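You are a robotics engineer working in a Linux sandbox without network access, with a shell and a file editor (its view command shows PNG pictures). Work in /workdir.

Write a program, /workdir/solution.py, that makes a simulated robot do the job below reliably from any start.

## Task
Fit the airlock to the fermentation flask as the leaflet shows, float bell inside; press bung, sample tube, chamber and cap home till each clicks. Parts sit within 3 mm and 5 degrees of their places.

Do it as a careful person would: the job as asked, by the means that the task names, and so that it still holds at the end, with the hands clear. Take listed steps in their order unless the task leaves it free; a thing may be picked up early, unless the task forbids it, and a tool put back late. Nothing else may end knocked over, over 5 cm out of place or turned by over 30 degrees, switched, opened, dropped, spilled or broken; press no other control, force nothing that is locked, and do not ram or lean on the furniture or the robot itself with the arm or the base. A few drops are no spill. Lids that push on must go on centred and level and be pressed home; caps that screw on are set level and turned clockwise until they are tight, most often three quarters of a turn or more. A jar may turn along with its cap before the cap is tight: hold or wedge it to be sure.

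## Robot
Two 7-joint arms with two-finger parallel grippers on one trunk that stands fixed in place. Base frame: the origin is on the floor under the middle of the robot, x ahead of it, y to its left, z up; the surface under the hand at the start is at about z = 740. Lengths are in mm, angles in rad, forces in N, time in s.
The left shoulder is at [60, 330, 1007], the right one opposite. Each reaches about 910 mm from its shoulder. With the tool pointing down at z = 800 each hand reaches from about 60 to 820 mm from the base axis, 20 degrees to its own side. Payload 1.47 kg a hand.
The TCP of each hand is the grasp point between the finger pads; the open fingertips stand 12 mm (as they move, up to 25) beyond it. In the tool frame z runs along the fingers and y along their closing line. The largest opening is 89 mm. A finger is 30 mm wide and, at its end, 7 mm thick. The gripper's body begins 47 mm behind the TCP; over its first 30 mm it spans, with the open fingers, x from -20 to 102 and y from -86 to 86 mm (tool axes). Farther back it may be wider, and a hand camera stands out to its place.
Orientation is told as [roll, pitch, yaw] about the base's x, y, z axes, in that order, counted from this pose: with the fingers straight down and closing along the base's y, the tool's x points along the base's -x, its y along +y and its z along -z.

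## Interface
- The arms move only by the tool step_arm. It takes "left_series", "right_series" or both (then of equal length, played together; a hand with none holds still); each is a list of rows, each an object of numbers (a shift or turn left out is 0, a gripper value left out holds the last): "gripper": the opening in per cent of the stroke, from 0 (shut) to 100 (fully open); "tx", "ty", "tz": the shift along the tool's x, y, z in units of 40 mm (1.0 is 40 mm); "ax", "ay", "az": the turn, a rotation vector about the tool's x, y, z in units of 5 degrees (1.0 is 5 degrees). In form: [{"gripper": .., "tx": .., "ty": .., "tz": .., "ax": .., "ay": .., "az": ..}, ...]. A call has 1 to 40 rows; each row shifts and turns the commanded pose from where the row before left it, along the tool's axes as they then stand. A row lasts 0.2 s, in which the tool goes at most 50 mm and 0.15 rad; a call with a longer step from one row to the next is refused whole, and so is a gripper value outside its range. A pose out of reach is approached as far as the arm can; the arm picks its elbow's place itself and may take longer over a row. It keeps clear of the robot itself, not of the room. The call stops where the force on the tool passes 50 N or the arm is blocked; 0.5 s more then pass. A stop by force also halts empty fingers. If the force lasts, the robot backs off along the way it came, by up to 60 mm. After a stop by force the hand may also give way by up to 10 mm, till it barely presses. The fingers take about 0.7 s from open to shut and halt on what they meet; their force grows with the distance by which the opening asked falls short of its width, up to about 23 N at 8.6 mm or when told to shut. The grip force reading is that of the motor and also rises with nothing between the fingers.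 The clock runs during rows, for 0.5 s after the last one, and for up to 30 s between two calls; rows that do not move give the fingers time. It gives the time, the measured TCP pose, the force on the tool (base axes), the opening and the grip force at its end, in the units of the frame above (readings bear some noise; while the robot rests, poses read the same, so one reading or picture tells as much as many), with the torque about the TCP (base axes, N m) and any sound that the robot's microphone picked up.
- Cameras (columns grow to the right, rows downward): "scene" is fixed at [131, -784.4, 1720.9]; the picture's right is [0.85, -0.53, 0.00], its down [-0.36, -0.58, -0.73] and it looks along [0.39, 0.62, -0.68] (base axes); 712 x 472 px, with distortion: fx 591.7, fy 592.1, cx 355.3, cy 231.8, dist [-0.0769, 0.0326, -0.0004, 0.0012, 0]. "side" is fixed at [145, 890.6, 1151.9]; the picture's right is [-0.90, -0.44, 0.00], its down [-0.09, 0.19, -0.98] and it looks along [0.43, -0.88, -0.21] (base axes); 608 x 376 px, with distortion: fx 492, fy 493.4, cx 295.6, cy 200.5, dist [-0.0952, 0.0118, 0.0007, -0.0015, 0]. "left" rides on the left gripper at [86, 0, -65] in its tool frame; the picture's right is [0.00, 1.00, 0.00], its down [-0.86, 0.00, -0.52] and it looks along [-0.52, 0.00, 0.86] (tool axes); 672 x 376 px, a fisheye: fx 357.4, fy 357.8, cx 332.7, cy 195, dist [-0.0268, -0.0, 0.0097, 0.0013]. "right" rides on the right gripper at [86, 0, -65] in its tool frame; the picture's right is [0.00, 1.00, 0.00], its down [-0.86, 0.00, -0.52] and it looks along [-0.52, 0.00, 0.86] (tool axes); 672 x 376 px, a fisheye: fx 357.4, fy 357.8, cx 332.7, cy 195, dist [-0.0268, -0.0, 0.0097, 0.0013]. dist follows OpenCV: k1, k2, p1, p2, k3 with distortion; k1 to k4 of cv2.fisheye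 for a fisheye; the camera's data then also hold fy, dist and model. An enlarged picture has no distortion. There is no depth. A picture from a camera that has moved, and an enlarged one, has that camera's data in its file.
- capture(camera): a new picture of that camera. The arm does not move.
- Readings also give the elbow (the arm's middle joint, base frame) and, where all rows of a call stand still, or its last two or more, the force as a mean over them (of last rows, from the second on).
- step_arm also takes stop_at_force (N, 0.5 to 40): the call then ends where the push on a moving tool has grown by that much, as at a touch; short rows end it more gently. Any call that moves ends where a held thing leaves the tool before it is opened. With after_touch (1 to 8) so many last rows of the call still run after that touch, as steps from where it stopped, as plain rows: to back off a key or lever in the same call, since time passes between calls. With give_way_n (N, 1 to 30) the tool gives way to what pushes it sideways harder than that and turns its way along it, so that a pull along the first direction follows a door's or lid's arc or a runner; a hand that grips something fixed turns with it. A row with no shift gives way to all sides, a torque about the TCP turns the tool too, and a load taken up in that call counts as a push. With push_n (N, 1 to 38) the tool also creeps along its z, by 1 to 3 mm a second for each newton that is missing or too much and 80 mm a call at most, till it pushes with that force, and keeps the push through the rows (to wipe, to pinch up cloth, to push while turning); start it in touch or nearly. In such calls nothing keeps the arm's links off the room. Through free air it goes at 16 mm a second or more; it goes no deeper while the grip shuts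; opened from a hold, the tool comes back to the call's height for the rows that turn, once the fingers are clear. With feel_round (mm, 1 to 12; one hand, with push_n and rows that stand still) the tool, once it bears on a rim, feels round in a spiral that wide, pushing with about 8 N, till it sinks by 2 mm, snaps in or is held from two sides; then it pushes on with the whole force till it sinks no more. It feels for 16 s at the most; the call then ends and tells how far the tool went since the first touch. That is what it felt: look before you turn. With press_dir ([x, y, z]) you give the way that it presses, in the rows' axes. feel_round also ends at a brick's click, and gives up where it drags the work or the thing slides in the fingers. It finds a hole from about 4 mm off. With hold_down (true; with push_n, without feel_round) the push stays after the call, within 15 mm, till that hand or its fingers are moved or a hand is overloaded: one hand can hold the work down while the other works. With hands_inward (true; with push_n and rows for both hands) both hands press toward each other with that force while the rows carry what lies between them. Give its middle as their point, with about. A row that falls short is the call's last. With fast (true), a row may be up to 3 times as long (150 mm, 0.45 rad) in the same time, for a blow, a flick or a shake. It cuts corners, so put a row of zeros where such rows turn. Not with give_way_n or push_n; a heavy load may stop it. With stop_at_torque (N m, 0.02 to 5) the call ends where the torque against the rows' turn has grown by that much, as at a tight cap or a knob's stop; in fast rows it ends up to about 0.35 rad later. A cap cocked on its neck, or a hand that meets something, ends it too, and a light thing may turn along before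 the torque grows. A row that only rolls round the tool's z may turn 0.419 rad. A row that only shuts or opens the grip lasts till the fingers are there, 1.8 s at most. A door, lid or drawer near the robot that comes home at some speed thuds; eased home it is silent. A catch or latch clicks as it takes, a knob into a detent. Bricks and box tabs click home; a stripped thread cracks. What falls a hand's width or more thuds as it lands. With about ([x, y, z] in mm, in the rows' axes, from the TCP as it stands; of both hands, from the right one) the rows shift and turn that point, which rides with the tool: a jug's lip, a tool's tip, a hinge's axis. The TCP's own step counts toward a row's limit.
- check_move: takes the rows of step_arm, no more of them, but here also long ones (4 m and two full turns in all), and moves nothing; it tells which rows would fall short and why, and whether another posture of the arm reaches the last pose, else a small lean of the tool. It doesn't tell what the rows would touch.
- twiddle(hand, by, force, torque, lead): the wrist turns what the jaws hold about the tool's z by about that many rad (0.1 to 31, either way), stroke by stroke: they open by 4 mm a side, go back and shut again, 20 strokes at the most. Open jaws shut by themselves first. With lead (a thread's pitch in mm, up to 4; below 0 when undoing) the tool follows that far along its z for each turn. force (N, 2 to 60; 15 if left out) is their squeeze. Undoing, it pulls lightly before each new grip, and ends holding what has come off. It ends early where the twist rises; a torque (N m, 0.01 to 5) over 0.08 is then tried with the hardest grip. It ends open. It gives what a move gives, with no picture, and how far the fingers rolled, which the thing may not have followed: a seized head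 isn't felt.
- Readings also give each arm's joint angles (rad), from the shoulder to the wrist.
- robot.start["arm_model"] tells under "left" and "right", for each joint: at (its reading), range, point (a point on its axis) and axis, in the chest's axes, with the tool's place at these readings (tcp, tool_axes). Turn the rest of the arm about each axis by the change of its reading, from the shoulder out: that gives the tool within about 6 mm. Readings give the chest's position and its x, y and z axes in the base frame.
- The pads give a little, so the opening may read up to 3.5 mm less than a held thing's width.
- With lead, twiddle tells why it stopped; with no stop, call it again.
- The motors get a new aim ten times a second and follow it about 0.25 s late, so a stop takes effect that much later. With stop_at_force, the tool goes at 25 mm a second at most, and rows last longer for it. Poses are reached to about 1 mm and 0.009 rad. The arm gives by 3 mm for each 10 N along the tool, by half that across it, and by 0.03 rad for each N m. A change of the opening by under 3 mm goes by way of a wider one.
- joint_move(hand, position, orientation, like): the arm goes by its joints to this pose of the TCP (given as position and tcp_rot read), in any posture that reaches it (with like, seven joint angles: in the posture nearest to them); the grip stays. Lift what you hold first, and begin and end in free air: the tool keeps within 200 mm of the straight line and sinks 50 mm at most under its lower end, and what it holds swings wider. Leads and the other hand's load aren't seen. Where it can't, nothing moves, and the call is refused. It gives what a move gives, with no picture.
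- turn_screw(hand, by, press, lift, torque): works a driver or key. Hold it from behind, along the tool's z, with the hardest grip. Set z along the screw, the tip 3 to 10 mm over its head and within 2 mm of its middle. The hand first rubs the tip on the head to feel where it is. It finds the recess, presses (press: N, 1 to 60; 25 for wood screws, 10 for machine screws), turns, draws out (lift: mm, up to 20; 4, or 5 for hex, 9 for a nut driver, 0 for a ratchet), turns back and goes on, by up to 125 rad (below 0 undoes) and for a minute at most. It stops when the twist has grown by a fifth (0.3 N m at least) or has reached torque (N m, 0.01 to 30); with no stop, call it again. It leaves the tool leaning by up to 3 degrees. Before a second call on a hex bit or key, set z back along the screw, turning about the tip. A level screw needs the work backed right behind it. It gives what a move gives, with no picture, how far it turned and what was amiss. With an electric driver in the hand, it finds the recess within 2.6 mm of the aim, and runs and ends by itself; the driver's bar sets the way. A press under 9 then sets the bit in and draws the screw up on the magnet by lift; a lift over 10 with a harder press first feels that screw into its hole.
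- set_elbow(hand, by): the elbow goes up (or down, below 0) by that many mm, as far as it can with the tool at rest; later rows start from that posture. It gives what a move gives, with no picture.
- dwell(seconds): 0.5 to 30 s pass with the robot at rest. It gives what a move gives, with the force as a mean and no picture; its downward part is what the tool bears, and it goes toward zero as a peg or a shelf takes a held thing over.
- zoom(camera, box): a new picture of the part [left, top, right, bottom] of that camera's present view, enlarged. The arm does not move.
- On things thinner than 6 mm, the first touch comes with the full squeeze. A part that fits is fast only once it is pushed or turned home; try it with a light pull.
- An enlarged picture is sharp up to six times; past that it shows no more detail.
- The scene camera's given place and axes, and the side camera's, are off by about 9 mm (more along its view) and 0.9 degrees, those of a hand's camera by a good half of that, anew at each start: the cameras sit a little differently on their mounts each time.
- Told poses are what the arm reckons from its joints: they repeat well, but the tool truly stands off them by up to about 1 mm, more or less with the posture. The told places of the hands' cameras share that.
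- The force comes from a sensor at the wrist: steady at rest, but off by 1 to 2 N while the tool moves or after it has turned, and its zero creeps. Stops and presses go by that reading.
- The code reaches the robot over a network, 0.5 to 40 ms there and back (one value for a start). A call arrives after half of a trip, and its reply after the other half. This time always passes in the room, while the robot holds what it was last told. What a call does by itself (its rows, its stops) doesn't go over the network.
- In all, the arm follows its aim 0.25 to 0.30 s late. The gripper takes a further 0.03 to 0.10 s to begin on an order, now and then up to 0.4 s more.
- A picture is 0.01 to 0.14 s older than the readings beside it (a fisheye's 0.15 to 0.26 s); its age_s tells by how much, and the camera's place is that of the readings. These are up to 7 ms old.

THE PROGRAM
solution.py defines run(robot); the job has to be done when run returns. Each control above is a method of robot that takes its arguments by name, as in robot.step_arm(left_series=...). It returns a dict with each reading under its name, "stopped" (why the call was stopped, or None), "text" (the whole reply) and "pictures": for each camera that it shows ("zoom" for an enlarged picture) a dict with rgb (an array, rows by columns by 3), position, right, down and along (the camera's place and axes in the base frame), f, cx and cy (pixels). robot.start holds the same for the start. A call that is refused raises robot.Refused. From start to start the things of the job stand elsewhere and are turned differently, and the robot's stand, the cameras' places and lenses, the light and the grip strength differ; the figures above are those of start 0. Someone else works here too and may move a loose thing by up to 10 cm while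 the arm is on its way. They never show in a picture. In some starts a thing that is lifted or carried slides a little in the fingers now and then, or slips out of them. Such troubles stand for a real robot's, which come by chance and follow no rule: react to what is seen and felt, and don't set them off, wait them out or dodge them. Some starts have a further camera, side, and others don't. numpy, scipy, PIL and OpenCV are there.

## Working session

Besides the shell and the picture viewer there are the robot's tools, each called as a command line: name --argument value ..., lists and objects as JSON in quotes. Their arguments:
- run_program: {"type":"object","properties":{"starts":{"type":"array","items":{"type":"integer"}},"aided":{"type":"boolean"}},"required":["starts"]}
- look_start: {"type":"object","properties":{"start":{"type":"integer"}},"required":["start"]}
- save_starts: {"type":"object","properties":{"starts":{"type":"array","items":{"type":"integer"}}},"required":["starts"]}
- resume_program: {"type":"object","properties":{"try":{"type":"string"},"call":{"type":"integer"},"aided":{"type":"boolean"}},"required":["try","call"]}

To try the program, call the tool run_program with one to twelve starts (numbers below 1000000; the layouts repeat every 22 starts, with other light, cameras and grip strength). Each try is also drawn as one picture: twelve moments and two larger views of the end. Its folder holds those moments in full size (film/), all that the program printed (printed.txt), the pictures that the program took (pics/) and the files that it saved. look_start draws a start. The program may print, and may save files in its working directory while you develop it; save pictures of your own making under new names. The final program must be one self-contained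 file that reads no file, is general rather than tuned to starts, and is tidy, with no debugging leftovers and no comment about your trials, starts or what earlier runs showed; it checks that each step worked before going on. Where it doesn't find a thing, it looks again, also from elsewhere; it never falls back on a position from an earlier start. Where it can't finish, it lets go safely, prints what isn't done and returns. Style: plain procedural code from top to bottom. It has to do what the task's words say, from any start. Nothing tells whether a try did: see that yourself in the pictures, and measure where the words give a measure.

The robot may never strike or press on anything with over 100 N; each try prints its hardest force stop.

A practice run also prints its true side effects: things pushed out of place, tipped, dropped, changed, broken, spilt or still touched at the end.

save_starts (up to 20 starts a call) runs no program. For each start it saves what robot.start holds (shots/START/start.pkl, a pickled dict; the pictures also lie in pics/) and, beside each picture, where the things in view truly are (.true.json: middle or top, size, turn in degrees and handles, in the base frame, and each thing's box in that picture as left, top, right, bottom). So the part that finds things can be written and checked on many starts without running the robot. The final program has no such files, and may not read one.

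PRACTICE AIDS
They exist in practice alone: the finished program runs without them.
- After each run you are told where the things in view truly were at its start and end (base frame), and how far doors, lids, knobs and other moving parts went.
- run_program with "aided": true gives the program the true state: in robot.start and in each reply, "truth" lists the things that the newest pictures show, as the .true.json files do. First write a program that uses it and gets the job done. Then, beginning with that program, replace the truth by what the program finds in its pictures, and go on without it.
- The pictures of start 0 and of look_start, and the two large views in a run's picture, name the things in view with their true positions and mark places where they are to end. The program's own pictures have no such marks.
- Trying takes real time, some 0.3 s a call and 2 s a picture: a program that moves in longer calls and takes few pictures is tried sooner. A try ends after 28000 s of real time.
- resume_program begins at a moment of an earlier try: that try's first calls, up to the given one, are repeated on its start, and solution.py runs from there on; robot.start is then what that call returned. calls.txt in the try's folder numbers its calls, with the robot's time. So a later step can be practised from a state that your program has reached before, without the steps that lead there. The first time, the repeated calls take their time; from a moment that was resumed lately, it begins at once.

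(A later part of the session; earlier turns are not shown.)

```bash
cd /workdir && cat src/c_shapes.py src/d_robot.py
```

```text
# ------------------------------------------------------------------ shapes

def spokes(count):
    a = np.linspace(0, 2 * np.pi, count, endpoint=False)
    return np.column_stack([np.cos(a), np.sin(a), 0 * a])


def segments(ends, count):
    """Points along straight edges, and their tangents."""
    k = ((np.arange(count) + 0.5) / count)[:, None, None]
    points = ends[:, 0] * (1 - k) + ends[:, 1] * k
    return points.reshape(-1, 3), np.tile(unit(ends[:, 1] - ends[:, 0]), (count, 1))


def length_of(name):
    return -STAND[2, 0, 2] if name == "stand" else -PROFILE[name][-1][1]


def radius_of(name):
    return STAND[2, 1, 0] if name == "stand" else max(r for r, _ in PROFILE[name])


def width_at(name, depth):
    radii, heights = np.transpose(PROFILE[name])
    return 2 * np.interp(depth, -heights, radii)


def rest_height(name, tilt):
    """The height of the middle of a thing's top when it touches the table at this tilt."""
    radii, heights = np.transpose(PROFILE[name])
    return TABLE + (radii * np.sin(np.radians(tilt)) - heights * np.cos(np.radians(tilt))).max()


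def fingertip(opening):
    """How far the fingertips stand beyond the TCP."""
    return 25.3 - 54 * (1 - np.cos(np.arcsin(opening / 114.3 - 0.12)))


def finger_boxes(opening):
    y, tip = opening / 2, fingertip(opening)
    boxes = np.array([[(-16, y - 0.3, tip - 60), (16, y + 9, tip + 0.5)],
                      [(-10, y, tip - 60), (10, y + 16, tip - 10)],
                      [(-14, y - 5, -75), (14, y + 30, tip - 40)]])
    return np.vstack([boxes, boxes * [1, -1, 1]])


def behind_boxes(boxes, eye, points):
    t = (boxes[:, :, None] - eye) / (points - eye + 1e-9)
    return (t.min(axis=1).max(axis=-1) < np.minimum(t.max(axis=1).min(axis=-1), 1) - 1e-3).any(0)


def behind(name, eye, points):
    """Which points the thing hides from the eye, all in the thing's frame."""
    if name == "stand":
        return behind_boxes(STAND, eye, points)
    hidden, ray = np.zeros(len(points), bool), points - eye + 1e-9
    nearest = -(ray[:, :2] @ eye[:2]) / (ray[:, :2] ** 2).sum(axis=1)
    for (r0, z0), (r1, z1) in zip(PROFILE[name], PROFILE[name][1:]):
        if z0 > z1:
            ends = (np.array([[z0 - 0.1], [z1 + 0.1]]) - eye[2]) / ray[:, 2]
            t0, t1 = np.clip(np.sort(ends, axis=0), 0, 1)
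            passing = eye[:2] + np.clip(nearest, t0, t1)[:, None] * ray[:, :2]
            hidden |= (t1 > t0) & (np.linalg.norm(passing, axis=1) < min(r0, r1) - 0.1)
    return hidden


def circle(x, r, z, spacing):
    out = spokes(int(2 * np.pi * r / spacing) + 4)
    return out * r + [x, 0, z], np.cross(UP, out)


def round_edges(name, eye, spacing):
    """The circles of a round thing and its flanks as the eye sees them."""
    profile = PROFILE[name]
    edges = [circle(0, r, z, spacing) for r, z in profile]
    for (r0, z0), (r1, z1) in zip(profile, profile[1:]):
        if z0 - z1 > 3:
            cosine = (r0 + (r1 - r0) / (z1 - z0) * (eye[2] - z0)) / (np.hypot(*eye[:2]) + 1e-9)
            for sign in (-1, 1) if abs(cosine) < 1 else ():
                out = heading(bearing(eye) + sign * np.degrees(np.arccos(cosine)))
                steep = np.hypot(*eye[:2]) / np.linalg.norm(eye - z1 * UP)
                edges.append(segments(np.array([[r0 * out + z0 * UP, r1 * out + z1 * UP]]),
                                      int((z0 - z1) * steep / spacing) + 1))
    return edges


def ring_edges(eye, spacing):
    out = spokes(int(2 * np.pi * RING_RADIUS / spacing))
    core = RING_RADIUS * out + RING_HEIGHT * UP
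    a, b = ((eye - core) * out).sum(axis=1), eye[2] - RING_HEIGHT
    edges = []
    for sign in (-1, 1):
        t = np.arctan2(b, a) + sign * np.arccos(RING_THICKNESS / np.hypot(a, b))
        points = core + RING_THICKNESS * (np.cos(t)[:, None] * out + np.sin(t)[:, None] * UP)
        edges.append((points, np.cross(UP, out)))
    return edges


def stand_edges(spacing):
    edges = []
    for box, along in ((STAND[0], 0), (STAND[0], 1), (STAND[1], 2), (STAND[2], 0), (STAND[2], 1)):
        corners = [(i, j, k) for i in (0, 1) for j in (0, 1) for k in (0, 1)]
        ends = [[box[c, range(3)] for c in corners if c[along] == end] for end in (0, 1)]
        edges.append(segments(np.stack(ends, 1), int(np.ptp(box[:, along]) / spacing)))
    return edges


def outline(name, view, R, p, count=60):
    """The edges of a thing that show in a view, as points and tangents in its own frame."""
    eye, spacing = (view["eye"] - p) @ R, 2 * np.pi * radius_of(name) / count
    if name == "stand":
        edges = stand_edges(spacing)
    else:
        edges = ring_edges(eye, spacing) if name == "flask" else round_edges(name, eye, spacing)
    solid = sum(len(points) for points, _ in edges) * (name != "flask")
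    for x, r, z in CIRCLES.get(name, []):
        if name == "chamber" or (eye[2] > z) == (z > -length_of(name) / 2):
            edges.append(circle(x, r, z, spacing))
    points, tangents = (np.vstack(e) for e in zip(*edges))
    world = points @ R.T + p
    seen = in_picture(view, project(view, world))
    seen[:solid] &= ~behind(name, eye, points[:solid])
    tool, tcp = view["tool"]
    seen &= ~behind_boxes(view["fingers"], (view["eye"] - tcp) @ tool, (world - tcp) @ tool)
    for other, (Ro, po) in view["things"].items():
        if other not in (name, "flask") and (name, other) != ("bell", "chamber"):
            seen &= ~behind(other, (view["eye"] - po) @ Ro, (world - po) @ Ro)
    return points[seen], tangents[seen]


def skin(name, spacing=3.0):
    """Points all over a thing's surface, in its own frame."""
    if name == "stand":
        grids = [np.meshgrid(*(np.linspace(a, b, int((b - a) / spacing) + 2) for a, b in box.T))
                 for box in STAND]
        return np.vstack([np.stack(grid, -1).reshape(-1, 3) for grid in grids])
    profile, points = np.array([(0, 0)] + PROFILE[name] + [(0, -length_of(name))], float), []
    for a, b in zip(profile, profile[1:]):
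        for r, z in np.linspace(a, b, int(np.linalg.norm(b - a) / spacing) + 2):
            points.append(spokes(int(2 * np.pi * r / spacing) + 1) * r + z * UP)
    return np.vstack(points)


# --------------------------------------------------------------- kinematics

def load_robot(start):
    READINGS.update(start)
    chest, axes = np.array(start["chest position"]), np.array(start["chest axes"])
    for hand in HANDS:
        model, lens = start["arm_model"][hand], start["pictures"][hand]
        ARMS[hand] = dict(
            at=np.array(model["at"]), range=np.array(model["range"]),
            point=model["point"] @ axes + chest, axis=unit(model["axis"] @ axes),
            tcp=model["tcp"] @ axes + chest,
            tool=Rotation.from_matrix((model["tool_axes"] @ axes).T).as_matrix())
        CAMERAS[hand] = dict(eye=CAMERA_PLACE, axes=CAMERA_AXES, rgb=lens["rgb"], balance=1 / 255,
                             focal=np.array([lens["f"], lens["fy"]]), dist=np.array(lens["dist"]),
                             centre=np.array([lens["cx"], lens["cy"]]))


def arm_frames(hand, q):
    """Tool axes, TCP, joint places and joint axes for a batch of postures."""
    arm, points, axes = ARMS[hand], [], []
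    R, t = np.tile(np.eye(3), (len(q), 1, 1)), np.zeros((len(q), 3))
    for point, axis, change in zip(arm["point"], arm["axis"], (q - arm["at"]).T):
        points.append(R @ point + t)
        axes.append(R @ axis)
        R = R @ Rotation.from_rotvec(change[:, None] * axis).as_matrix()
        t = points[-1] - R @ point
    return R @ arm["tool"], R @ arm["tcp"] + t, np.stack(points, 1), np.stack(axes, 1)


def postures(hand, R, p, seed=None):
    """Joint angles for a batch of tool poses, and whether each pose is reached."""
    arm = ARMS[hand]
    q = np.tile([0, 0.2, 0, 1.5, 0, 0.9, 0] if seed is None else seed, (len(p), 1))
    if seed is None:
        out = (p - 200 * R[:, :, 2] - arm["point"][0]).T
        q[:, 0] = arm["axis"][0, 2] * np.arctan2(out[1], out[0])
        tool, _, _, axes = arm_frames(hand, q)
        q[:, 6] = np.arctan2((np.cross(tool[:, :, 1], R[:, :, 1]) * axes[:, 6]).sum(axis=1),
                             (tool[:, :, 1] * R[:, :, 1]).sum(axis=1))
    ease = np.array([1, 1, 0.3, 1, 1, 1, 1])
    for _ in range(25):
        tool, tcp, points, axes = arm_frames(hand, q)
        miss = np.hstack([(p - tcp) / 300, rotvec(R @ tool.transpose(0, 2, 1))])
        J = np.dstack([np.cross(axes, tcp[:, None] - points) / 300, axes]) * ease[:, None]
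        gain = np.linalg.solve(J.transpose(0, 2, 1) @ J + 1e-3 * np.eye(6), miss[..., None])
        step = (J @ gain)[..., 0] * ease
        step /= np.maximum(np.abs(step).max(axis=1, keepdims=True) / 0.4, 1)
        q = np.clip(q + step, arm["range"][:, 0] + 0.1, arm["range"][:, 1] - 0.1)
    return q, np.linalg.norm(miss, axis=1) < 3e-3


def strain(q):
    """A cost for postures near the arm's limits, its full stretch or its wrist's dead point."""
    return (np.maximum(0.9 - q[..., 3], 0) * 4 + np.maximum(q[..., 3] - 2.7, 0) * 4
            + np.maximum(0.4 - q[..., 5], 0) * 4 + 0.2 * q[..., 4] ** 2 + 0.05 * q[..., 6] ** 2
            + np.maximum(np.abs(q[..., 6]) - 2.4, 0) * 4)


# ---------------------------------------------------------------- clearance

def obstacles(*without):
    clouds = [skin(name) @ R.T + p for name, (R, p) in PLACES.items() if name not in without]
    return cKDTree(np.vstack(clouds + CLUTTER + [np.zeros((1, 3))]))


def hand_balls(opening):
    """Balls (x, y, z, radius) that cover the fingers, and balls that cover the rest of the hand."""
    y, tip = opening / 2, fingertip(opening)
    fingers = [(x, y + 3.5, tip - back, 3.5) for x in (-12, -4, 4, 12) for back in (3, 11, 20)]
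    fingers += [(x, y + 7, tip - back, 9) for x in (-7, 7) for back in (22, 36)]
    body = [(0, y + 12, tip - 50, 17), (0, 35 + 0.39 * opening, -67, 19), (0, 28, -72, 29),
            (0, 20, -105, 38), (0, 14, -140, 44), (0, 0, -180, 50), (0, 0, -225, 52),
            (-46, 0, -96, 26), (-46, 0, -120, 26), (94, 0, -78, 26), (60, 0, -100, 14)]
    return [np.vstack([balls, np.multiply(balls, [1, -1, 1, 1])]) for balls in (fingers, body)]


def load_balls(name, R, p):
    depth = np.linspace(0, length_of(name), 12)
    return np.column_stack([p - depth[:, None] * R[:, 2], np.maximum(width_at(name, depth) / 2, 8)])


def gap(tree, centres, radii, floor=TABLE):
    free = tree.query(centres, distance_upper_bound=160, eps=0.05)[0]
    return (np.minimum(free, centres[..., 2] - floor) - radii).min(axis=-1)


def hand_gaps(R, p, opening, tree, load=None):
    """For each tool pose, the room round the fingers with their load and round the hand."""
    fingers, body = hand_balls(opening)
    if load is not None:
        fingers = np.vstack([fingers, load_balls(*load)])
    return [gap(tree, balls[:, :3] @ R.transpose(0, 2, 1) + p[:, None], balls[:, 3], floor)
            for balls, floor in ((fingers, TABLE), (body, TABLE - 13))]


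def clearances(hand, q, opening, tree, load=None):
    """For each posture, the room round the fingers with their load and round the rest of the arm."""
    R, p, joints, axes = arm_frames(hand, q)
    fingers, body = hand_gaps(R, p, opening, tree, load)
    wrist = joints[:, 5]
    back = axes[:, 4] * np.sign((axes[:, 4] * (joints[:, 3] - wrist)).sum(axis=1, keepdims=True))
    ways = np.stack([back, SIDE[hand] * axes[:, 5], p - 247 * R[:, :, 2] - wrist], axis=1)
    arm = gap(tree, wrist[:, None] + ARM_BALLS[:, :3] @ ways, ARM_BALLS[:, 3] + 10)
    return fingers, np.minimum(body, arm)


# ------------------------------------------------------------------- motion

def act(robot, control, **arguments):
    reply = getattr(robot, control)(**arguments)
    READINGS.update(reply)
    SOUNDS.append(str(reply.get("heard")))
    return reply


def tool_pose(hand):
    R = Rotation.from_euler("xyz", READINGS[hand + "_tcp_rot"]).as_matrix() * [-1, 1, -1]
    return R, np.array(READINGS[hand + "_position"], float)


def force_on(hand):
    return np.array(READINGS[hand + "_wrist_force"], float)


def held_pose(hand):
    (tool, tcp), (_, R, p) = tool_pose(hand), HELD[hand]
    return tool @ R, tool @ p + tcp


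def lose_load(hand):
    """Note that the held part has fallen, somewhere under the hand."""
    if hand in HELD:
        name = HELD.pop(hand)[0]
        PLACES[name] = tilted(90), np.r_[tool_pose(hand)[1][:2], TABLE]
        LOST.add(name)


def follow(robot, hand, poses, guard=None):
    """Play the steps from each pose to the next. Returns whether the guard felt a touch."""
    rows = []
    for (R0, p0), (R1, p1) in zip(poses, poses[1:]):
        row = np.r_[(p1 - p0) @ R0 / 40, np.degrees(rotvec(R0.T @ R1)) / 5]
        rows.append(dict(zip(("tx", "ty", "tz", "ax", "ay", "az"), row.tolist())))
    options = dict(stop_at_force=guard) if guard else {}
    rows += [] if guard else [{}]
    for k in range(0, len(rows), 40):
        stopped = act(robot, "step_arm", **{hand + "_series": rows[k:k + 40]}, **options)["stopped"]
        if stopped and "as was asked" in stopped:
            return True
        if stopped:
            if "left the tool" in stopped:
                lose_load(hand)
            raise Trouble(stopped)
    return False


def move(robot, hand, R, p, pace=25, guard=None):
    """Go straight to a pose, by pace mm a row."""
    R0, p0 = tool_pose(hand)
    spin = rotvec(R @ R0.T)
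    count = int(max(np.linalg.norm(p - p0) / pace, np.linalg.norm(spin) / 0.1)) + 1
    poses = [(turn(k * spin) @ R0, p0 + k * (p - p0)) for k in np.linspace(0, 1, count + 1)]
    return follow(robot, hand, poses, guard)


def shift(robot, hand, by, pace=25, guard=None):
    R, p = tool_pose(hand)
    return move(robot, hand, R, p + by, pace, guard)


def settle(robot, hand, R, p, within=0.6):
    """Take up what is left of the way to a pose close by."""
    for _ in range(4):
        now, at = tool_pose(hand)
        if np.linalg.norm(at - p) < within and np.linalg.norm(rotvec(R @ now.T)) < within / 100:
            return
        if np.linalg.norm(at - p) > 25:
            break
        move(robot, hand, R, p)
    if np.linalg.norm(tool_pose(hand)[1] - p) > 2 + within:
        raise Trouble("the arm does not reach its aim")


def set_fingers(robot, hand, opening):
    act(robot, "step_arm", **{hand + "_series": [dict(gripper=min(100 * opening / STROKE, 100))]})


def change_posture(robot, hand, R, p):
    q = postures(hand, R[None], p[None])[0][0]
    orientation = Rotation.from_matrix(R * [-1, 1, -1]).as_euler("xyz")
    stopped = act(robot, "joint_move", hand=hand, position=p.tolist(),
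                  orientation=orientation.tolist(), like=q.tolist())["stopped"]
    if stopped:
        raise Trouble(stopped)


def ways_up(hand, R, p):
    """Postures at a pose and at places above it, some drawn in toward the shoulder."""
    inward = unit((ARMS[hand]["point"][0] - p) * [1, 1, 0])
    offsets = [(0, 0), (50, 0), (110, 0), (180, 0), (260, 0), (340, 0), (60, 70), (150, 70),
               (250, 110), (350, 150)]
    places = np.array([p + rise * UP + pull * inward for rise, pull in offsets])
    seed = postures(hand, R[None], p[None])[0][0]
    q, reached = postures(hand, np.tile(R, (len(places), 1, 1)), places, seed)
    if not reached[0]:
        raise Trouble("a pose is out of reach")
    return q[reached & (places[:, 2] < max(1230, p[2] + 1))]


def leg_costs(hand, starts, ends, tree, least):
    """The cost of going by the joints from each of starts to each of ends."""
    k = np.linspace(0, 1, 14 if len(starts) > 1 and len(ends) > 1 else 8)[:, None]
    q = starts[:, None, None] * (1 - k) + ends[None, :, None] * k
    flat, shape = q.reshape(-1, 7), q.shape[:3]
    room = np.minimum(*clearances(hand, flat, READINGS[hand + "_opening"], tree, HELD.get(hand)))
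    steps = np.linalg.norm(np.diff(arm_frames(hand, flat)[1].reshape(*shape, 3), axis=2), axis=-1)
    crowding = (np.maximum(90 - room, 0) / 25) ** 2 + strain(flat)
    blocked = (room < least).reshape(shape).any(axis=2)
    return (steps.sum(axis=2) + 20) * (1 + crowding.reshape(shape).mean(axis=2)) + 1e6 * blocked


def sweep(robot, hand, corners):
    """Take the tool along the way that it goes when the joints turn from posture to posture."""
    q = np.vstack([np.linspace(a, b, 60) for a, b in zip(corners, corners[1:])])
    axes, places = arm_frames(hand, q)[:2]
    turns = np.linalg.norm(rotvec(axes[1:] @ axes[:-1].transpose(0, 2, 1)), axis=1)
    rows = np.cumsum(np.r_[0, np.maximum(np.linalg.norm(np.diff(places, axis=0), axis=1) / 35,
                                         turns / 0.11)])
    pace = np.minimum(np.arange(int(rows[-1]) + 3) + 1, 3)
    marks = np.cumsum(np.r_[0, np.minimum(pace, pace[::-1])])
    q = np.column_stack([np.interp(marks / marks[-1] * rows[-1], rows, joint) for joint in q.T])
    follow(robot, hand, list(zip(*arm_frames(hand, q)[:2])))


def travel(robot, hand, R, p):
    """Go to a pose through free air, up and over whatever stands in the way."""
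    tree, starts, ends = obstacles(), ways_up(hand, *tool_pose(hand)), ways_up(hand, R, p)
    room = clearances(hand, np.array([starts[0], ends[0]]), READINGS[hand + "_opening"], tree,
                      HELD.get(hand))
    least = np.minimum(np.minimum(*room) - 3, 25)
    cost = (leg_costs(hand, starts[:1], starts, tree, least[0]).T
            + leg_costs(hand, starts, ends, tree, least.min())
            + leg_costs(hand, ends, ends[:1], tree, least[1]).T)
    if cost.min() >= 1e6:
        raise Trouble("there is no free way for the arm")
    i, j = np.unravel_index(cost.argmin(), cost.shape)
    sweep(robot, hand, [starts[0], starts[i], ends[j]])
    if abs(READINGS[hand + "_joint angles"][2] - ends[j][2]) > 0.2:
        change_posture(robot, hand, *(part[0] for part in arm_frames(hand, ends[j:j + 1])[:2]))
    if j > 0:
        sweep(robot, hand, [ends[j], ends[0]])
    settle(robot, hand, R, p, within=2)


def park_pose(hand):
    return tool_axes(45 * SIDE[hand], 10), np.array([340, 590 * SIDE[hand], 1150.0])


def park(robot, hand):
    if np.linalg.norm(tool_pose(hand)[1] - park_pose(hand)[1]) > 30:
        travel(robot, hand, *park_pose(hand))


def reach(robot, hand, R, p):
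    park(robot, HANDS[hand == "left"])
    travel(robot, hand, R, p)
```

```bash
cd /workdir && cat src/e_look.py src/f_fit.py
```

```text
# ------------------------------------------------------------------ cameras

def take_picture(robot, hand, box=None):
    """A view: the picture, where it was taken from, and what may hide things in it."""
    camera = CAMERAS[hand]
    if box is None:
        picture = act(robot, "capture", camera=hand)["pictures"][hand]
        view, rgb = {key: camera[key] for key in ("focal", "centre", "dist")}, picture["rgb"]
        bluish = rgb[(rgb[..., 2] > 1.12 * rgb[..., 0] + 2) & (rgb[..., 2] > 50)]
        if len(bluish) > rgb.size / 15:
            camera["balance"] = TABLE_COLOUR / np.median(bluish, axis=0)
    else:
        picture = act(robot, "zoom", camera=hand, box=[int(v) for v in box])["pictures"]["zoom"]
        view = dict(focal=np.full(2, picture["f"]), dist=None,
                    centre=np.array([picture["cx"], picture["cy"]]))
    tool, tcp = tool_pose(hand)
    things = {name: pose for name, pose in PLACES.items() if name not in LOST}
    if hand in HELD:
        things[HELD[hand][0]] = held_pose(hand)
    return dict(view, rgb=picture["rgb"], balance=camera["balance"], things=things,
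                eye=tool @ camera["eye"] + tcp, axes=tool @ camera["axes"], tool=(tool, tcp),
                fingers=finger_boxes(READINGS[hand + "_opening"]))


def close_up(robot, hand, points, margin):
    """An enlarged view of these points and of margin mm round them."""
    (tool, tcp), camera = tool_pose(hand), CAMERAS[hand]
    points = (points - tcp) @ tool
    uv = project(camera, points)
    pad = margin * camera["focal"][0] / np.linalg.norm(points - camera["eye"], axis=1)[:, None]
    low, high = (uv - pad).min(axis=0), (uv + pad).max(axis=0)
    size = np.array(camera["rgb"].shape[1::-1])
    half = np.clip((high - low).max() / 2, 56, size[1] / 2)
    middle = np.clip((low + high) / 2, half, size - half)
    return take_picture(robot, hand, np.r_[middle - half, middle + half])


def calibrate_camera(robot, hand):
    """Find how the camera sits on its mount from where it sees the open fingers."""
    views = []
    for side, box in ((-1, (80, 226, 230, 376)), (1, (435, 226, 585, 376))):
        views.append(dict(take_picture(robot, hand, box), eye=CAMERA_PLACE, axes=CAMERA_AXES,
                          ends=FINGER_EDGES * [1, side, 1]))
    right, down, along = CAMERA_AXES.T
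    shifts = np.vstack([lattice(14 * right, 14 * down, 29) + d * along for d in range(-24, 25, 3)])
    scores = sum(edge_score(view, segments(view["ends"], 5), UPRIGHT, np.zeros(3), 5, shifts)
                 for view in views)
    R, p, share = refine(views, lambda view, R, p: segments(view["ends"], 16), UPRIGHT,
                         shifts[scores.argmax()], twists(5 * np.eye(3), np.eye(3)),
                         (14, 10, 6, 4, 2.5, 2.5, 2.5))
    if share > 0.75:
        CAMERAS[hand].update(eye=(CAMERA_PLACE - p) @ R, axes=R.T @ CAMERA_AXES)
    return share > 0.75


# ------------------------------------------------------------ finding things

def fit(view, name, guesses, a, b, freedom, keep=3):
    """The best pose of a thing in a view, and how well its edges bear it out (0 to 1).

    Each guessed pose is tried at shifts of up to a and b, and the best few are refined.
    """
    scale = view["focal"][0] / np.linalg.norm(guesses[0][1] - view["eye"])
    span = scale * max(np.linalg.norm(a), np.linalg.norm(b))
    blur = 2 if span < 25 or scale < 2.5 else 3 if span < 45 else 5
    shifts = lattice(a, b, int(np.clip(span / blur, 2, 22)) * 2 + 1)
    rough = []
    for R, p in guesses:
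        scores = edge_score(view, outline(name, view, R, p, 30), R, p, blur, shifts)
        for _ in range(keep):
            best = shifts[scores.argmax()]
            rough.append((scores.max(), R, p + best))
            scores[np.linalg.norm(shifts - best, axis=1) * scale < 2 * blur] = 0
    fine = []
    for _, R, p in sorted(rough, key=lambda entry: -entry[0])[:keep]:
        R, p, share = refine([view], lambda view, R, p: outline(name, view, R, p), R, p, freedom,
                             (2 * blur, 1.5 * blur, 4, 2.5, 2.5))
        fine.append((R, p, share))
    return max(fine, key=lambda entry: entry[2])


def colour_mask(view, name):
    """The pixels that have the colour of a thing, or of the table."""
    if "hsv" not in view:
        rgb = cv2.GaussianBlur(view["rgb"].astype(np.float32), (0, 0), 1) * view["balance"]
        view["hsv"] = cv2.split(cv2.cvtColor(np.float32(rgb), cv2.COLOR_RGB2HSV))
    hue, saturation, value = view["hsv"]
    if name == "table":
        return (hue > 185) & (hue < 245) & (saturation > 0.18) & (value > 0.2)
    if name in HUES:
        low, high, least = HUES[name]
        return ((hue - low) % 360 < high - low) & (saturation > least) & (value > 0.15)
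    return (saturation < 0.2) & (value > 0.36)


def hull_of(uv):
    hull = cv2.convexHull(np.float32(uv))
    moments = cv2.moments(hull)
    area = moments["m00"] + 1e-6
    return hull, area, np.array([moments["m10"], moments["m01"]]) / area


def resting_poses(name, fallen):
    """The ways a thing may rest, each as its axes and the height of the middle of its top."""
    if name == "stand":
        return [(yawed(yaw), TABLE + length_of(name)) for yaw in range(0, 180, 10)]
    poses = [(UPRIGHT, TABLE + length_of(name))] if name not in HANGING else []
    if name in HANGING:
        poses.append((UPRIGHT, TABLE + length_of("stand") + HANGING[name]))
    if fallen:
        poses += [(yawed(yaw) @ LYING, TABLE + radius_of(name)) for yaw in range(0, 360, 15)]
        poses += [(LYING @ LYING, TABLE)] if name != "tube" else []
    return poses


def coloured_points(name):
    points = skin(name, radius_of(name) / 4)
    if name == "flask":
        return points[np.hypot(points[:, 0], points[:, 1]) > RING_RADIUS + 6]
    return points[points[:, 2] >= -HANGING[name]] if name == "tube" else points


def shows_colour(view, name, R, p):
    uv = project(view, coloured_points(name) * [0.85, 0.85, 1] @ R.T + p)
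    return name not in HUES or sample(np.float32(colour_mask(view, name)), uv).mean() > 0.3


def blob_guesses(view, name, fallen):
    """For each patch of a thing's colour, the poses in which the thing would cover it."""
    points = coloured_points(name)
    mask = cv2.morphologyEx(np.uint8(colour_mask(view, name)), cv2.MORPH_OPEN, np.ones((3, 3)))
    table, middle, found = colour_mask(view, "table"), points.mean(axis=0), []
    for contour in cv2.findContours(mask, cv2.RETR_EXTERNAL, cv2.CHAIN_APPROX_NONE)[0]:
        hull, area, centre = hull_of(contour)
        around = contour[:, 0] + 6 * unit(contour[:, 0] - centre)
        around = np.int32(around[in_picture(view, around)])
        if area < 20 or (name != "tube" and table[around[:, 1], around[:, 0]].sum() < len(contour) / 5):
            continue
        poses = []
        for R, z in resting_poses(name, fallen):
            level = z + R[2] @ middle
            p = at_height(view, centre, level) - R @ middle
            model, size, offset = hull_of(project(view, points @ R.T + p))
            p = p + at_height(view, centre, level) - at_height(view, offset, level)
            common = cv2.intersectConvexConvex(hull, model + np.float32(centre - offset))[0]
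            poses.append((common / (area + size - common), R, p))
            if not 0.2 < area / size < 5:
                break
        best = max(pose[0] for pose in poses)
        if best > 0.5:
            found.append((best, [(R, p) for overlap, R, p in poses if overlap > 0.8 * best]))
    return [poses for _, poses in sorted(found, key=lambda entry: -entry[0])[:3]]


def seat_of(name):
    base, offset = SEAT[name]
    return PLACES[base][0] @ offset + PLACES[base][1]


def holder_guesses(name):
    """The poses in which a part would hang in the stand."""
    if name not in HANGING or "stand" in LOST:
        return []
    R, p = PLACES["stand"]
    tops = [p + R @ [x, 0, HANGING[name]] for x in (STAND_HOLE, -STAND_HOLE)]
    taken = [PLACES[other][1] for other in HANGING if other in PLACES and other not in LOST]
    return [[(UPRIGHT, top)] for top in tops if all(np.hypot(*(top - t)[:2]) > 15 for t in taken)]


def landmarks(name, R, p):
    """Points that span what is to be seen of a thing."""
    points = skin(name, radius_of(name) / 2)
    if name in HANGING and R[2, 2] > 0.9:
        points = points[points[:, 2] > -min(HANGING[name], 60) - 1]
    return points @ R.T + p


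def fit_resting(view, name, guesses, span):
    """Fit a thing that rests on something, up to span mm from one of the guessed poses."""
    x, y = np.eye(3)[:2]
    if name == "bung" and span > 5:
        guesses = [(R @ yawed(yaw), p) for R, p in guesses for yaw in range(0, 360, 10)]
    turns = [5 * UP] + ([0.5 * x, 0.5 * y] if name in SEAT else [])
    return fit(view, name, guesses, span * x, span * y, twists([3 * x, 3 * y, 0.5 * UP], turns))


def confirm(robot, hand, name, guesses, span):
    """Look closely for a thing about the guessed poses and note its place if it is there."""
    points = np.vstack([landmarks(name, *pose) for pose in guesses])
    (tool, tcp), camera = tool_pose(hand), CAMERAS[hand]
    if in_picture(camera, project(camera, (points - tcp) @ tool)).mean() < 0.7:
        return False
    view = close_up(robot, hand, points, span)
    R, p, share = fit_resting(view, name, guesses, span)
    found = share > GOOD_FIT and shows_colour(view, name, R, p)
    if found:
        if name == "flask":
            for part in FITTED:
                PLACES[part] = PLACES[part][0], PLACES[part][1] + (p - PLACES[name][1]) * [1, 1, 0]
        PLACES[name] = R, p
        LOST.discard(name)
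    return found


def search(robot, hand, view, name, fallen=False):
    """Find a thing anywhere in a wide view."""
    guesses = holder_guesses(name)
    if name != "chamber":
        guesses += blob_guesses(view, name, fallen)
    return any(confirm(robot, hand, name, poses, 10) for poses in guesses)


def map_clutter(views):
    """Fill with points the space over the table that no view shows to be free.

    What the views cannot bound from above is a leaflet, which leans back from its front edge.
    """
    grid = np.moveaxis(np.mgrid[300:1100:12, -700:900:12, TABLE + 4:TABLE + 290:12], 0, -1)
    free, seen = np.zeros(grid.shape[:3], bool), np.zeros(grid.shape[:2], bool)
    for view in views:
        mask = np.uint8(colour_mask(view, "table"))
        for name, (R, p) in PLACES.items():
            hull = np.int32(hull_of(project(view, skin(name, 8) @ R.T + p))[0])
            cv2.polylines(cv2.fillPoly(mask, [hull], 1), [hull], True, 1, 12)
        mask = cv2.erode(cv2.medianBlur(mask, 5), np.ones((5, 5)))
        uv, (tool, tcp) = project(view, grid), view["tool"]
        free |= in_picture(view, uv) & (sample(mask, uv) > 0)
        hidden = behind_boxes(view["fingers"], (view["eye"] - tcp) @ tool,
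                              (grid[:, :, 0].reshape(-1, 3) - tcp) @ tool).reshape(seen.shape)
        seen |= in_picture(view, uv[:, :, 0]) & ~ndimage.binary_dilation(hidden, iterations=3)
    bare = np.argwhere(ndimage.binary_erosion(free[:, :, 0], iterations=2))[:, ::-1]
    top = cv2.convexHull(np.int32(np.vstack([bare, bare + [0, 40]])))
    seen = ndimage.maximum_filter1d(seen, 21, axis=0, origin=10)
    seen &= cv2.fillPoly(np.zeros(seen.shape, np.uint8), [top], 1) > 0
    endless = seen & ~free.any(axis=2)
    ceiling = TABLE + np.where(endless, 15 + LEAFLET_SLOPE * 12 * np.cumsum(endless, axis=0), 300)
    filled = (np.cumsum(free, axis=2) == 0) & seen[..., None] & (grid[..., 2] < ceiling[..., None])
    CLUTTER[:] = [grid[filled]]
```

```bash
cd /workdir && cat src/g_plan.py src/h_job.py; cat dev/hooks.py dev/build.sh dev/ov.py dev/ed.py
```

```text
# ----------------------------------------------------------------- planning

def pose_costs(hand, R, p, offsets, opening, tree, load=None):
    """For a batch of tool poses, the cost of being at each and at these offsets from it."""
    fingers, body = hand_gaps(R, p, opening, tree, load)
    cost = IMPOSSIBLE * ((fingers < 0) | (body < 6))
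    for shunned in SHUNNED:
        cost += 2 * np.exp(-(rotvec(R @ shunned.T) ** 2).sum(axis=1) / 0.2)
    for offset in offsets:
        k = cost < IMPOSSIBLE
        if k.any():
            q, reached = postures(hand, R[k], (p + offset)[k])
            fingers, body = clearances(hand, q, opening, tree, load)
            crowding = (np.maximum(50 - body, 0) / 20) ** 2 + (np.maximum(20 - fingers, 0) / 15) ** 2
            cost[k] += ((strain(q) + crowding) / len(offsets)
                        + IMPOSSIBLE * (~reached | (fingers < 0) | (body < 6)))
    return cost


def overlook(robot, point, height, azimuth=0, hands=HANDS):
    """Bring a hand's camera to about this height over a point. Returns the hand."""
    options, tree = [], obstacles()
    for lean in (0, 15, 30, 45):
        for turned in (0, -40, 40):
            R = tool_axes(azimuth + turned, 31 + lean)
            eye = point + height * (UP - np.tan(np.radians(lean)) * heading(azimuth + turned))
            options.append((R, eye - R @ CAMERA_PLACE, lean / 10 + abs(turned) / 30))
    R, p, bias = map(np.array, zip(*options))
    costs = np.array([bias + pose_costs(hand, R, p, [0], STROKE, tree, HELD.get(hand))
                      + np.linalg.norm(tool_pose(hand)[1] - point) / 500 for hand in hands])
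    h, k = np.unravel_index(costs.argmin(), costs.shape)
    if costs[h, k] >= IMPOSSIBLE:
        raise Trouble("a place cannot be looked at")
    reach(robot, hands[h], R[k], p[k])
    return hands[h]


def in_hand(name, tool, tcp, R, p):
    return name, tool.T @ R, (p - tcp) @ tool


def lean_of(load):
    """The angle between the fingers and the held part's axis, toward the camera's side."""
    axis = load[1][:, 2]
    return np.degrees(np.arctan2(axis[0], -axis[2]))


def finger_reach(load):
    """How far below the held part's top the fingers reach."""
    name, R, p = load
    tip = fingertip(2 * radius_of(name))
    return max((p - [x, 0, z]) @ R[:, 2] for x in (-15, 15) for z in (tip, tip - 40))


def release_top(load):
    """Where the top of a held part is once it is as far into its seat as the fingers allow."""
    name = load[0]
    short = finger_reach(load) + 1.5 - SEAT[name][1][2] if name in ("tube", "bell") else 0
    return seat_of(name) + max(short, 0) * UP


def entry_top(name):
    """Where the top of a part is when its lower end meets what it goes into."""
    return seat_of(name) + (length_of(name) - SEAT[name][1][2]) * UP


def stand_off(load, tools):
    """The shift from a part's entry to where the camera sees past it onto its seat."""
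    return 40 * UP + unit(np.cross(tools[..., 1], UP)) * (35 + 1.3 * max(lean_of(load), 8))


def placing_on_flask(hand, load, tree):
    """The cost and the tool axes of the best way to bring a held part into its seat."""
    name, lean, top = load[0], lean_of(load), release_top(load)
    overreach = finger_reach(load) - FINGER_ROOM.get(name, np.inf)
    if not -15 < lean < 75 or (overreach > 2 and name != "tube"):
        return IMPOSSIBLE, None
    tools = np.array([tool_axes(azimuth, lean) for azimuth in range(0, 360, 15)])
    rise = entry_top(name) - top
    costs = pose_costs(hand, tools, top - tools @ load[2], [0, rise + stand_off(load, tools)],
                       2 * radius_of(name) + 10, tree)
    return costs.min() + (lean / 30) ** 2, tools[costs.argmin()]


def placing_on_table(hand, load, tree):
    """The cost, tool axes and TCP of the best way to set a held part down for a better grip.

    The nearer to upright it then rests the better, and its top may not point at the robot.
    """
    name, R, p = load
    spots = np.mgrid[430:700:30, -300:301:30, TABLE:TABLE + 1].reshape(3, -1).T
    merit = (np.minimum(tree.query(spots + 20 * UP)[0], 170)
             - 0.2 * np.linalg.norm(spots[:, :2] - [540, 40 * SIDE[hand]], axis=1))
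    spot, middle = spots[merit.argmax()], p - R[:, 2] * length_of(name) / 2
    for rank, tilt in enumerate(RESTS[name] + (50,)):
        tools = np.array([tool_axes(azimuth, lean_of(load) - sign * tilt)
                          for azimuth in range(0, 360, 15) for sign in (1, -1)])
        tools = tools[(tools @ R[:, 2])[:, 0] > -0.1]
        tcps = spot - tools @ middle
        tcps[:, 2] = rest_height(name, tilt) + 2 - tools[:, 2] @ p
        costs = pose_costs(hand, tools, tcps, [0, 50 * UP], 2 * radius_of(name) + 10, tree)
        if costs.min() < IMPOSSIBLE:
            return costs.min() + 50 * (rank + 1), tools[costs.argmin()], tcps[costs.argmin()]
    return IMPOSSIBLE, None, None


def pad_point(limits):
    """Where on the pads to take a part's axis, as (x, distance from the fingertips, margin).

    Each limit is a direction in the tool frame and how far the fingers may reach that way.
    """
    x, back = np.mgrid[-12:12.1:0.5, 0:20.1:0.5].reshape(2, -1)
    margin = np.minimum(back, 0.8 * (15 - np.abs(x)))
    for way, most in limits:
        corner = 15 * abs(way[0]) - x * way[0] + np.maximum(back * way[2], (back - 40) * way[2])
        margin[corner > most] = -1
    k = (margin + 0.02 * back - 0.02 * np.abs(x)).argmax()
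    return x[k], back[k], margin[k]


def grasps(name, lean, depth):
    """Tool axes, TCPs and pad margins of the grips round a part at this lean and depth.

    Where they can, the fingers leave room for the seat or, to turn the part over, for the table.
    """
    (R, p), width, pads, found = PLACES[name], width_at(name, depth), {}, []
    frame, middle = yawed(bearing(R[:, 2])) @ tilted(angle(R[:, 2], UP)), p - depth * R[:, 2]
    outward, _, upward = tool_axes(0, lean)
    room = (-upward, FINGER_ROOM.get(name, np.inf) - depth)
    if R[2, 2] < -0.7:
        room = (outward * np.sign(lean), width / 2 - 2)
    for tool in frame @ np.array([tool_axes(spin, lean) for spin in range(0, 360, 10)]):
        if tool[2, 2] < -0.3 and abs(tool[2, 1]) < 0.4:
            table = (-tool[2], middle[2] - TABLE - 2 - abs(tool[2, 1]) * (width / 2 + 13))
            key = tuple(np.round(tool[2] * 25))
            if key not in pads:
                pads[key] = max(pad_point([table, room]), pad_point([table]),
                                key=lambda pad: pad[2] >= 2.5)
            x, back, margin = pads[key]
            if margin >= 2.5:
                found.append((tool, middle - tool @ [x, 0, fingertip(width) - back], margin))
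    return [np.array(column) for column in zip(*found)]


def lift_of(name, R, p):
    """How far a part has to rise to come free."""
    return length_of(name) - HANGING[name] + 25 if name in HANGING and R[2, 2] > 0.9 else 50


def plan_grasp(name):
    """The hand, tool axes, TCP and opening of the grip that gets a part farthest on its way."""
    (R, p), tree, options = PLACES[name], obstacles(name), []
    for rank, depth in enumerate(GRIP[name]):
        for lean in range(-180, 180, 10):
            found = grasps(name, lean, depth)
            for spare in (18, 9) if found else ():
                tools, tcps, margins = found
                opening = width_at(name, depth) + spare
                fingers, body = hand_gaps(tools, tcps, opening, tree)
                k = (fingers > 0) & (body > 6)
                bias = (2 * rank + 30 / spare + np.maximum(4 - margins, 0)
                        + 8 * abs(tools[:, 2, 1]) + 5 * np.minimum(tools[:, 2, 0], 0) ** 2)
                options += [(bias[k].min() + min((lean / 30) ** 2, 7), hand, opening, tools[k],
                             tcps[k], bias[k]) for hand in HANDS if k.any()]
    best = (IMPOSSIBLE,)
    for least, hand, opening, tools, tcps, bias in sorted(options, key=lambda option: option[0]):
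        if least > best[0]:
            break
        way = [0, -25 * tools[:, :, 2], -80 * tools[:, :, 2], lift_of(name, R, p) * UP]
        costs = bias + pose_costs(hand, tools, tcps, way, opening, tree)
        k = costs.argmin()
        if costs[k] < best[0]:
            load = in_hand(name, tools[k], tcps[k], R, p)
            onward = placing_on_flask(hand, load, tree)[0]
            if onward >= IMPOSSIBLE and best[0] > 50:
                onward = placing_on_table(hand, load, tree)[0]
            if costs[k] + onward < best[0]:
                best = costs[k] + onward, hand, tools[k], tcps[k], opening
    if best[0] >= IMPOSSIBLE:
        raise Trouble(f"no hand can take the {name}")
    return best[1:]


# ------------------------------------------------------------------ the job

def search_view(robot, hand, fallen):
    view = take_picture(robot, hand)
    for name in THINGS:
        if name in LOST:
            search(robot, hand, view, name, fallen and name in SEAT)
    return view


def find_lost(robot, fallen=True):
    """Look from one place after another, first where they last were, until all things are found."""
    last = [(*PLACES[name][1][:2], 0) for name in THINGS if name in LOST and name in PLACES]
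    for x, y, azimuth in last[:1] + LOOKOUTS:
        if LOST:
            search_view(robot, overlook(robot, np.array([x, y, TABLE]), 430, azimuth), fallen)
    if LOST:
        raise Trouble("not found: " + ", ".join(LOST))


def survey(robot):
    """Go over the table with both hands' cameras: calibrate them and find what is there."""
    LOST.update(THINGS)
    views = []
    for hand in HANDS:
        calibrated = False
        for x in (700, 550, 420):
            overlook(robot, np.array([x, 200 * SIDE[hand], TABLE]), 460, hands=[hand])
            calibrated = calibrated or calibrate_camera(robot, hand)
            views.append(search_view(robot, hand, False))
        if not calibrated:
            raise Trouble(f"the {hand} camera does not show its fingers")
    find_lost(robot, False)
    map_clutter(views)


def check_place(robot, hand, name, span, pose=None):
    """Make sure that a thing is where it was, and note its place more exactly."""
    if not confirm(robot, hand, name, [pose or PLACES[name]], span):
        LOST.update(thing for thing in PLACES if thing not in FITTED)
        raise Trouble(f"the {name} is not where it was")


def see_load(hand, view, slack):
    """Note how the held part sits in the fingers, which may be up to slack mm off."""
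    name, (tool, tcp), (R, p) = HELD[hand][0], tool_pose(hand), held_pose(hand)
    pivot = tcp + tool[:, 2] * (fingertip(2 * radius_of(name)) - 6)
    tips = [turn(np.radians(a) * tool[:, 1]) for a in np.linspace(-slack, slack, 2 * slack + 1)]
    guesses = [(tip @ R, pivot + tip @ (p - pivot)) for tip in tips]
    axis, across = R[:, 2], tool[:, 1]
    freedom = twists([3 * axis, across, 3 * np.cross(axis, across)],
                     [3 * across, np.cross(axis, across), 5 * axis])
    R, p, share = fit(view, name, guesses, slack * axis, slack / 2 * np.cross(axis, across), freedom)
    if share > GOOD_FIT:
        HELD[hand] = in_hand(name, tool, tcp, R, p)
    return share > GOOD_FIT


def check_grip(hand):
    name = HELD[hand][0]
    if abs(READINGS[hand + "_opening"] - 2 * radius_of(name)) > 4.5:
        lose_load(hand)
        raise Trouble(f"the {name} is not in the fingers")


def check_load(robot, hand):
    """Make sure that the fingers still hold their part, and see how it sits."""
    name, (R, p) = HELD[hand][0], held_pose(hand)
    view = close_up(robot, hand, skin(name, 6) @ R.T + p, 6)
    check_grip(hand)
    if not see_load(hand, view, 4) and not see_load(hand, view, 14):
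        raise Trouble(f"the {name} cannot be made out in the fingers")


def grip(robot, name):
    """Close a hand on a part. Returns the hand."""
    hand, azimuth, tilt = plan_grasp(name)
    tool, tcp, _ = grasp_pose(name, *PLACES[name], azimuth, tilt)
    set_fingers(robot, hand, 2 * radius_of(name) + 18)
    reach(robot, hand, tool, tcp + (GRIP[name][0][1] + 45) * UP)
    for height, span in ((GRIP[name][0][1] + 8, 10), (0, 5), (0, 4)):
        check_place(robot, hand, name, span)
        tool, tcp, _ = grasp_pose(name, *PLACES[name], azimuth, tilt)
        if move(robot, hand, tool, tcp + height * UP, 5, guard=6):
            raise Trouble(f"the hand met something on its way to the {name}")
    settle(robot, hand, tool, tcp)
    set_fingers(robot, hand, 0)
    HELD[hand] = in_hand(name, *tool_pose(hand), *PLACES.pop(name))
    check_grip(hand)
    return hand


def lift(robot, hand):
    name = HELD[hand][0]
    height = length_of(name) - HANGING[name] + 25 if name in HANGING else 50
    if shift(robot, hand, height * UP, 5, guard=8):
        raise Trouble(f"the {name} does not come free")
    check_load(robot, hand)


def bring_to(robot, hand, top):
    """Bring the held part upright to where its top is at this point."""
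    (tool, tcp), (R, p) = tool_pose(hand), held_pose(hand)
    righting = swing(R[:, 2], UP)
    if move(robot, hand, righting @ tool, top + righting @ (tcp - p), 5, guard=6):
        raise Trouble(f"the {HELD[hand][0]} met something over the flask")


def line_up(robot, hand):
    """Carry the held part to the flask and bring it upright just over its seat."""
    name = HELD[hand][0]
    base = SEAT[name][0]
    cost, tool, _ = placing_on_flask(hand, HELD[hand], obstacles())
    if cost >= 1e3:
        raise Trouble(f"the hand cannot bring the {name} to the flask")
    aside = -unit(tool[:, 0] * [1, 1, 0])
    reach(robot, hand, tool, entry_top(name) + 35 * UP + 45 * aside - tool @ HELD[hand][2])
    check_load(robot, hand)
    check_place(robot, hand, "flask", 10)
    if base != "flask":
        check_place(robot, hand, base, 10)
    bring_to(robot, hand, entry_top(name) + 8 * UP + (5 + radius_of(name) / 2) * aside)
    check_load(robot, hand)
    check_place(robot, hand, base, 3)
    bring_to(robot, hand, entry_top(name) + 5 * UP)


def clicked():
    return any("snap" in sound or "click" in sound for sound in SOUNDS)


def press_home(robot, hand):
    """Push the held part down until it clicks."""
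    rest = force_on(hand)
    for _ in range(16):
        if clicked() or (force_on(hand) - rest)[2] > 28:
            break
        shift(robot, hand, -1.5 * UP)
    return clicked()


def let_go(robot, hand):
    name = HELD[hand][0]
    PLACES[name] = held_pose(hand)
    del HELD[hand]
    set_fingers(robot, hand, 2 * radius_of(name) + 12)
    shift(robot, hand, 50 * UP, 12)


def insert(robot, hand):
    name, goal = HELD[hand][0], release_top(HELD[hand])
    shift(robot, hand, (goal - held_pose(hand)[1]) * UP, 4, guard=6)
    if held_pose(hand)[1][2] > goal[2] + 6:
        raise Trouble(f"the {name} met something on its way in")
    if name != "bell":
        press_home(robot, hand)
    let_go(robot, hand)
    check_place(robot, hand, name, 6, (UPRIGHT, seat_of(name)))


def back_off(robot):
    """Raise the hands straight up, clear of all that stands on the table."""
    for hand in HANDS:
        R, p = tool_pose(hand)
        places = p + np.arange(10, 300, 10)[:, None] * UP
        reached = postures(hand, np.tile(R, (len(places), 1, 1)), places)[1]
        places = places[np.cumprod(reached & (places[:, 2] < 1100)) > 0]
        if len(places):
            move(robot, hand, R, places[-1], 15)


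def assemble(robot, name):
    SOUNDS.clear()
    for _ in range(3):
        try:
            find_lost(robot)
            if not HELD:
                lift(robot, grip(robot, name))
            hand = next(iter(HELD))
            line_up(robot, hand)
            insert(robot, hand)
            if name == "bell" or clicked():
                FITTED.append(name)
                return
        except Trouble as trouble:
            print(f"{name}: {trouble}")
            back_off(robot)
    raise Trouble(f"the {name} would not go in")


def run(robot):
    load_robot(robot.start)
    try:
        for hand in HANDS:
            change_posture(robot, hand, *park_pose(hand))
        survey(robot)
        for name in SEAT:
            assemble(robot, name)
        for hand in HANDS:
            park(robot, hand)
    except (Trouble, robot.Refused) as trouble:
        print("Not done:", ", ".join(name for name in SEAT if name not in FITTED), "-", trouble)


# ======================= development hooks
import pickle,time,traceback
np.set_printoptions(precision=1,suppress=True,linewidth=200)
TRUE={}; SHOT=[0]; FITS=[]; CALLS=[0]
LOGF=open('log.txt','w')
def say(*a): print(f"[{READINGS['time_s']:.0f}|{CALLS[0]}]",*a,flush=True,file=LOGF)
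_act=act
def act(robot,control,**k):
    CALLS[0]+=1
    r=_act(robot,control,**k)
    if control in('capture','zoom'):
        TRUE.clear()
        for t in r.get('truth') or []:
            if t['name']!='sachet stand': TRUE[t['name'].split()[-1]]=t
    if r.get('heard'): say('   HEARD',r['heard'])
    if r.get('stopped'): say('   STOP',r['stopped'][:110],np.array(r['left_wrist_force']),np.array(r['right_wrist_force']))
    if 'short' in r['text']: say('   SHORT',[l for l in r['text'].split('\n') if 'short' in l])
    return r
_fit=fit
def fit(view,name,guesses,*a,**k):
    t0=time.process_time()
    R,p,share=_fit(view,name,guesses,*a,**k)
    im=np.clip(view['rgb'][:,:,::-1]*1.3,0,255).astype(np.uint8).copy()
    P,T=outline(name,view,R,p,90)
    if len(P):
        for u,v in project(view,P@R.T+p): cv2.circle(im,(int(u*8),int(v*8)),9,(0,255,255),-1,cv2.LINE_AA,3)
    SHOT[0]+=1; cv2.putText(im,f'{SHOT[0]} {name} {share:.2f}',(5,25),0,.8,(255,255,255),2); cv2.imwrite(f'f{SHOT[0]:03d}_{name}.jpg',im)
    v={k:x for k,x in view.items() if isinstance(k,str) and k!='hsv'}; v['rgb']=cv2.imencode('.jpg',v['rgb'],[1,95])[1]; v['things']=dict(v['things'])
    pickle.dump((v,name,guesses,a,k,(R,p,share),TRUE.get(name)),open(f'f{SHOT[0]:03d}.pkl','wb'))
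    e=''
    if name in TRUE:
        c=p-R[:,2]*length_of(name)/2; e=f"err {c-TRUE[name]['centre']} tilt {TRUE[name].get('tilt')}"
    g=guesses[len(guesses)//2]
    say(f"   fit{SHOT[0]} {name} {share:.2f} n{len(P)} {p} d{p-g[1]} tilt {angle(R[:,2],UP):.1f} {e} cpu {time.process_time()-t0:.1f}")
    return R,p,share
def traced(f):
    def g(*a,**k):
        t0=time.process_time()
        try: r=f(*a,**k)
        except Trouble as e:
            say('TROUBLE in',f.__name__,e); raise
        say(f.__name__,[x for x in a if isinstance(x,str)],'->',r if isinstance(r,(str,bool,tuple)) and len(str(r))<120 else '',f'cpu {time.process_time()-t0:.1f}')
        return r
    return g
for n in 'calibrate_camera survey find_lost plan_grasp grip lift line_up press_home insert assemble lay_down'.split():
    if n in globals(): globals()[n]=traced(globals()[n])
_follow=follow
def follow(robot,hand,poses,guard=None):
    r=_follow(robot,hand,poses,guard)
    if hand in HELD and (len(poses)<=2 or guard): say('      top',held_pose(hand)[1],'F',force_on(hand),READINGS[hand+'_opening'])
    elif len(poses)<=2 or guard: say('      tcp',tool_pose(hand)[1],'miss',tool_pose(hand)[1]-poses[-1][1],1e3*rotvec(tool_pose(hand)[0]@poses[-1][0].T),'F',force_on(hand),'q',np.array(READINGS[hand+'_joint angles']))
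    return r
_find_lost=find_lost
def find_lost(robot,*a,**k):
    pickle.dump((READINGS['time_s'],ARMS,{h:{k:v for k,v in c.items()} for h,c in CAMERAS.items()},PLACES,LOST,HELD,FITTED,CLUTTER),open(f'state{CALLS[0]:03d}.pkl','wb'))
    return _find_lost(robot,*a,**k)
_run=run
def run(robot):
    try: _run(robot)
    except Exception: say(traceback.format_exc()); raise
    say('END',FITTED,f'cpu {time.process_time():.0f}')

    print('RESULT',FITTED)
#!/bin/bash
cd /workdir; cat src/[a-z]_*.py "$@" > solution.py; python3 -c "import ast;ast.parse(open('solution.py').read())"; wc -l solution.py
import sys,pickle,glob,time
sys.path.insert(0,'/workdir/dev')
from mont import mont
exec(''.join(open(f).read() for f in sorted(glob.glob('/workdir/src/[a-z]_*.py'))))
np.set_printoptions(precision=2,suppress=True,linewidth=170)
def draw(view,name,R,p,im=None,col=(0,255,255),gain=1.4,count=90):
    if im is None: im=np.clip(view['rgb'][:,:,::-1]*gain,0,255).astype(np.uint8).copy()
    P,T=outline(name,view,R,p,count)
    for u,v in project(view,P@R.T+p): cv2.circle(im,(int(u*8),int(v*8)),8,col,-1,cv2.LINE_AA,3)
    return im
def sub(f,a,b):
    s=open(f).read(); assert s.count(a)==1,(f,a,s.count(a)); open(f,'w').write(s.replace(a,b))
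def between(f,a,b,new):
    s=open(f).read(); i=s.index(a); j=s.index(b,i) if b else len(s); open(f,'w').write(s[:i]+new+s[j:])
A,B,C,D,E,F,G,H=['/workdir/src/'+n+'.py' for n in 'a_head b_core c_shapes d_robot e_look f_fit g_plan h_job'.split()]
```

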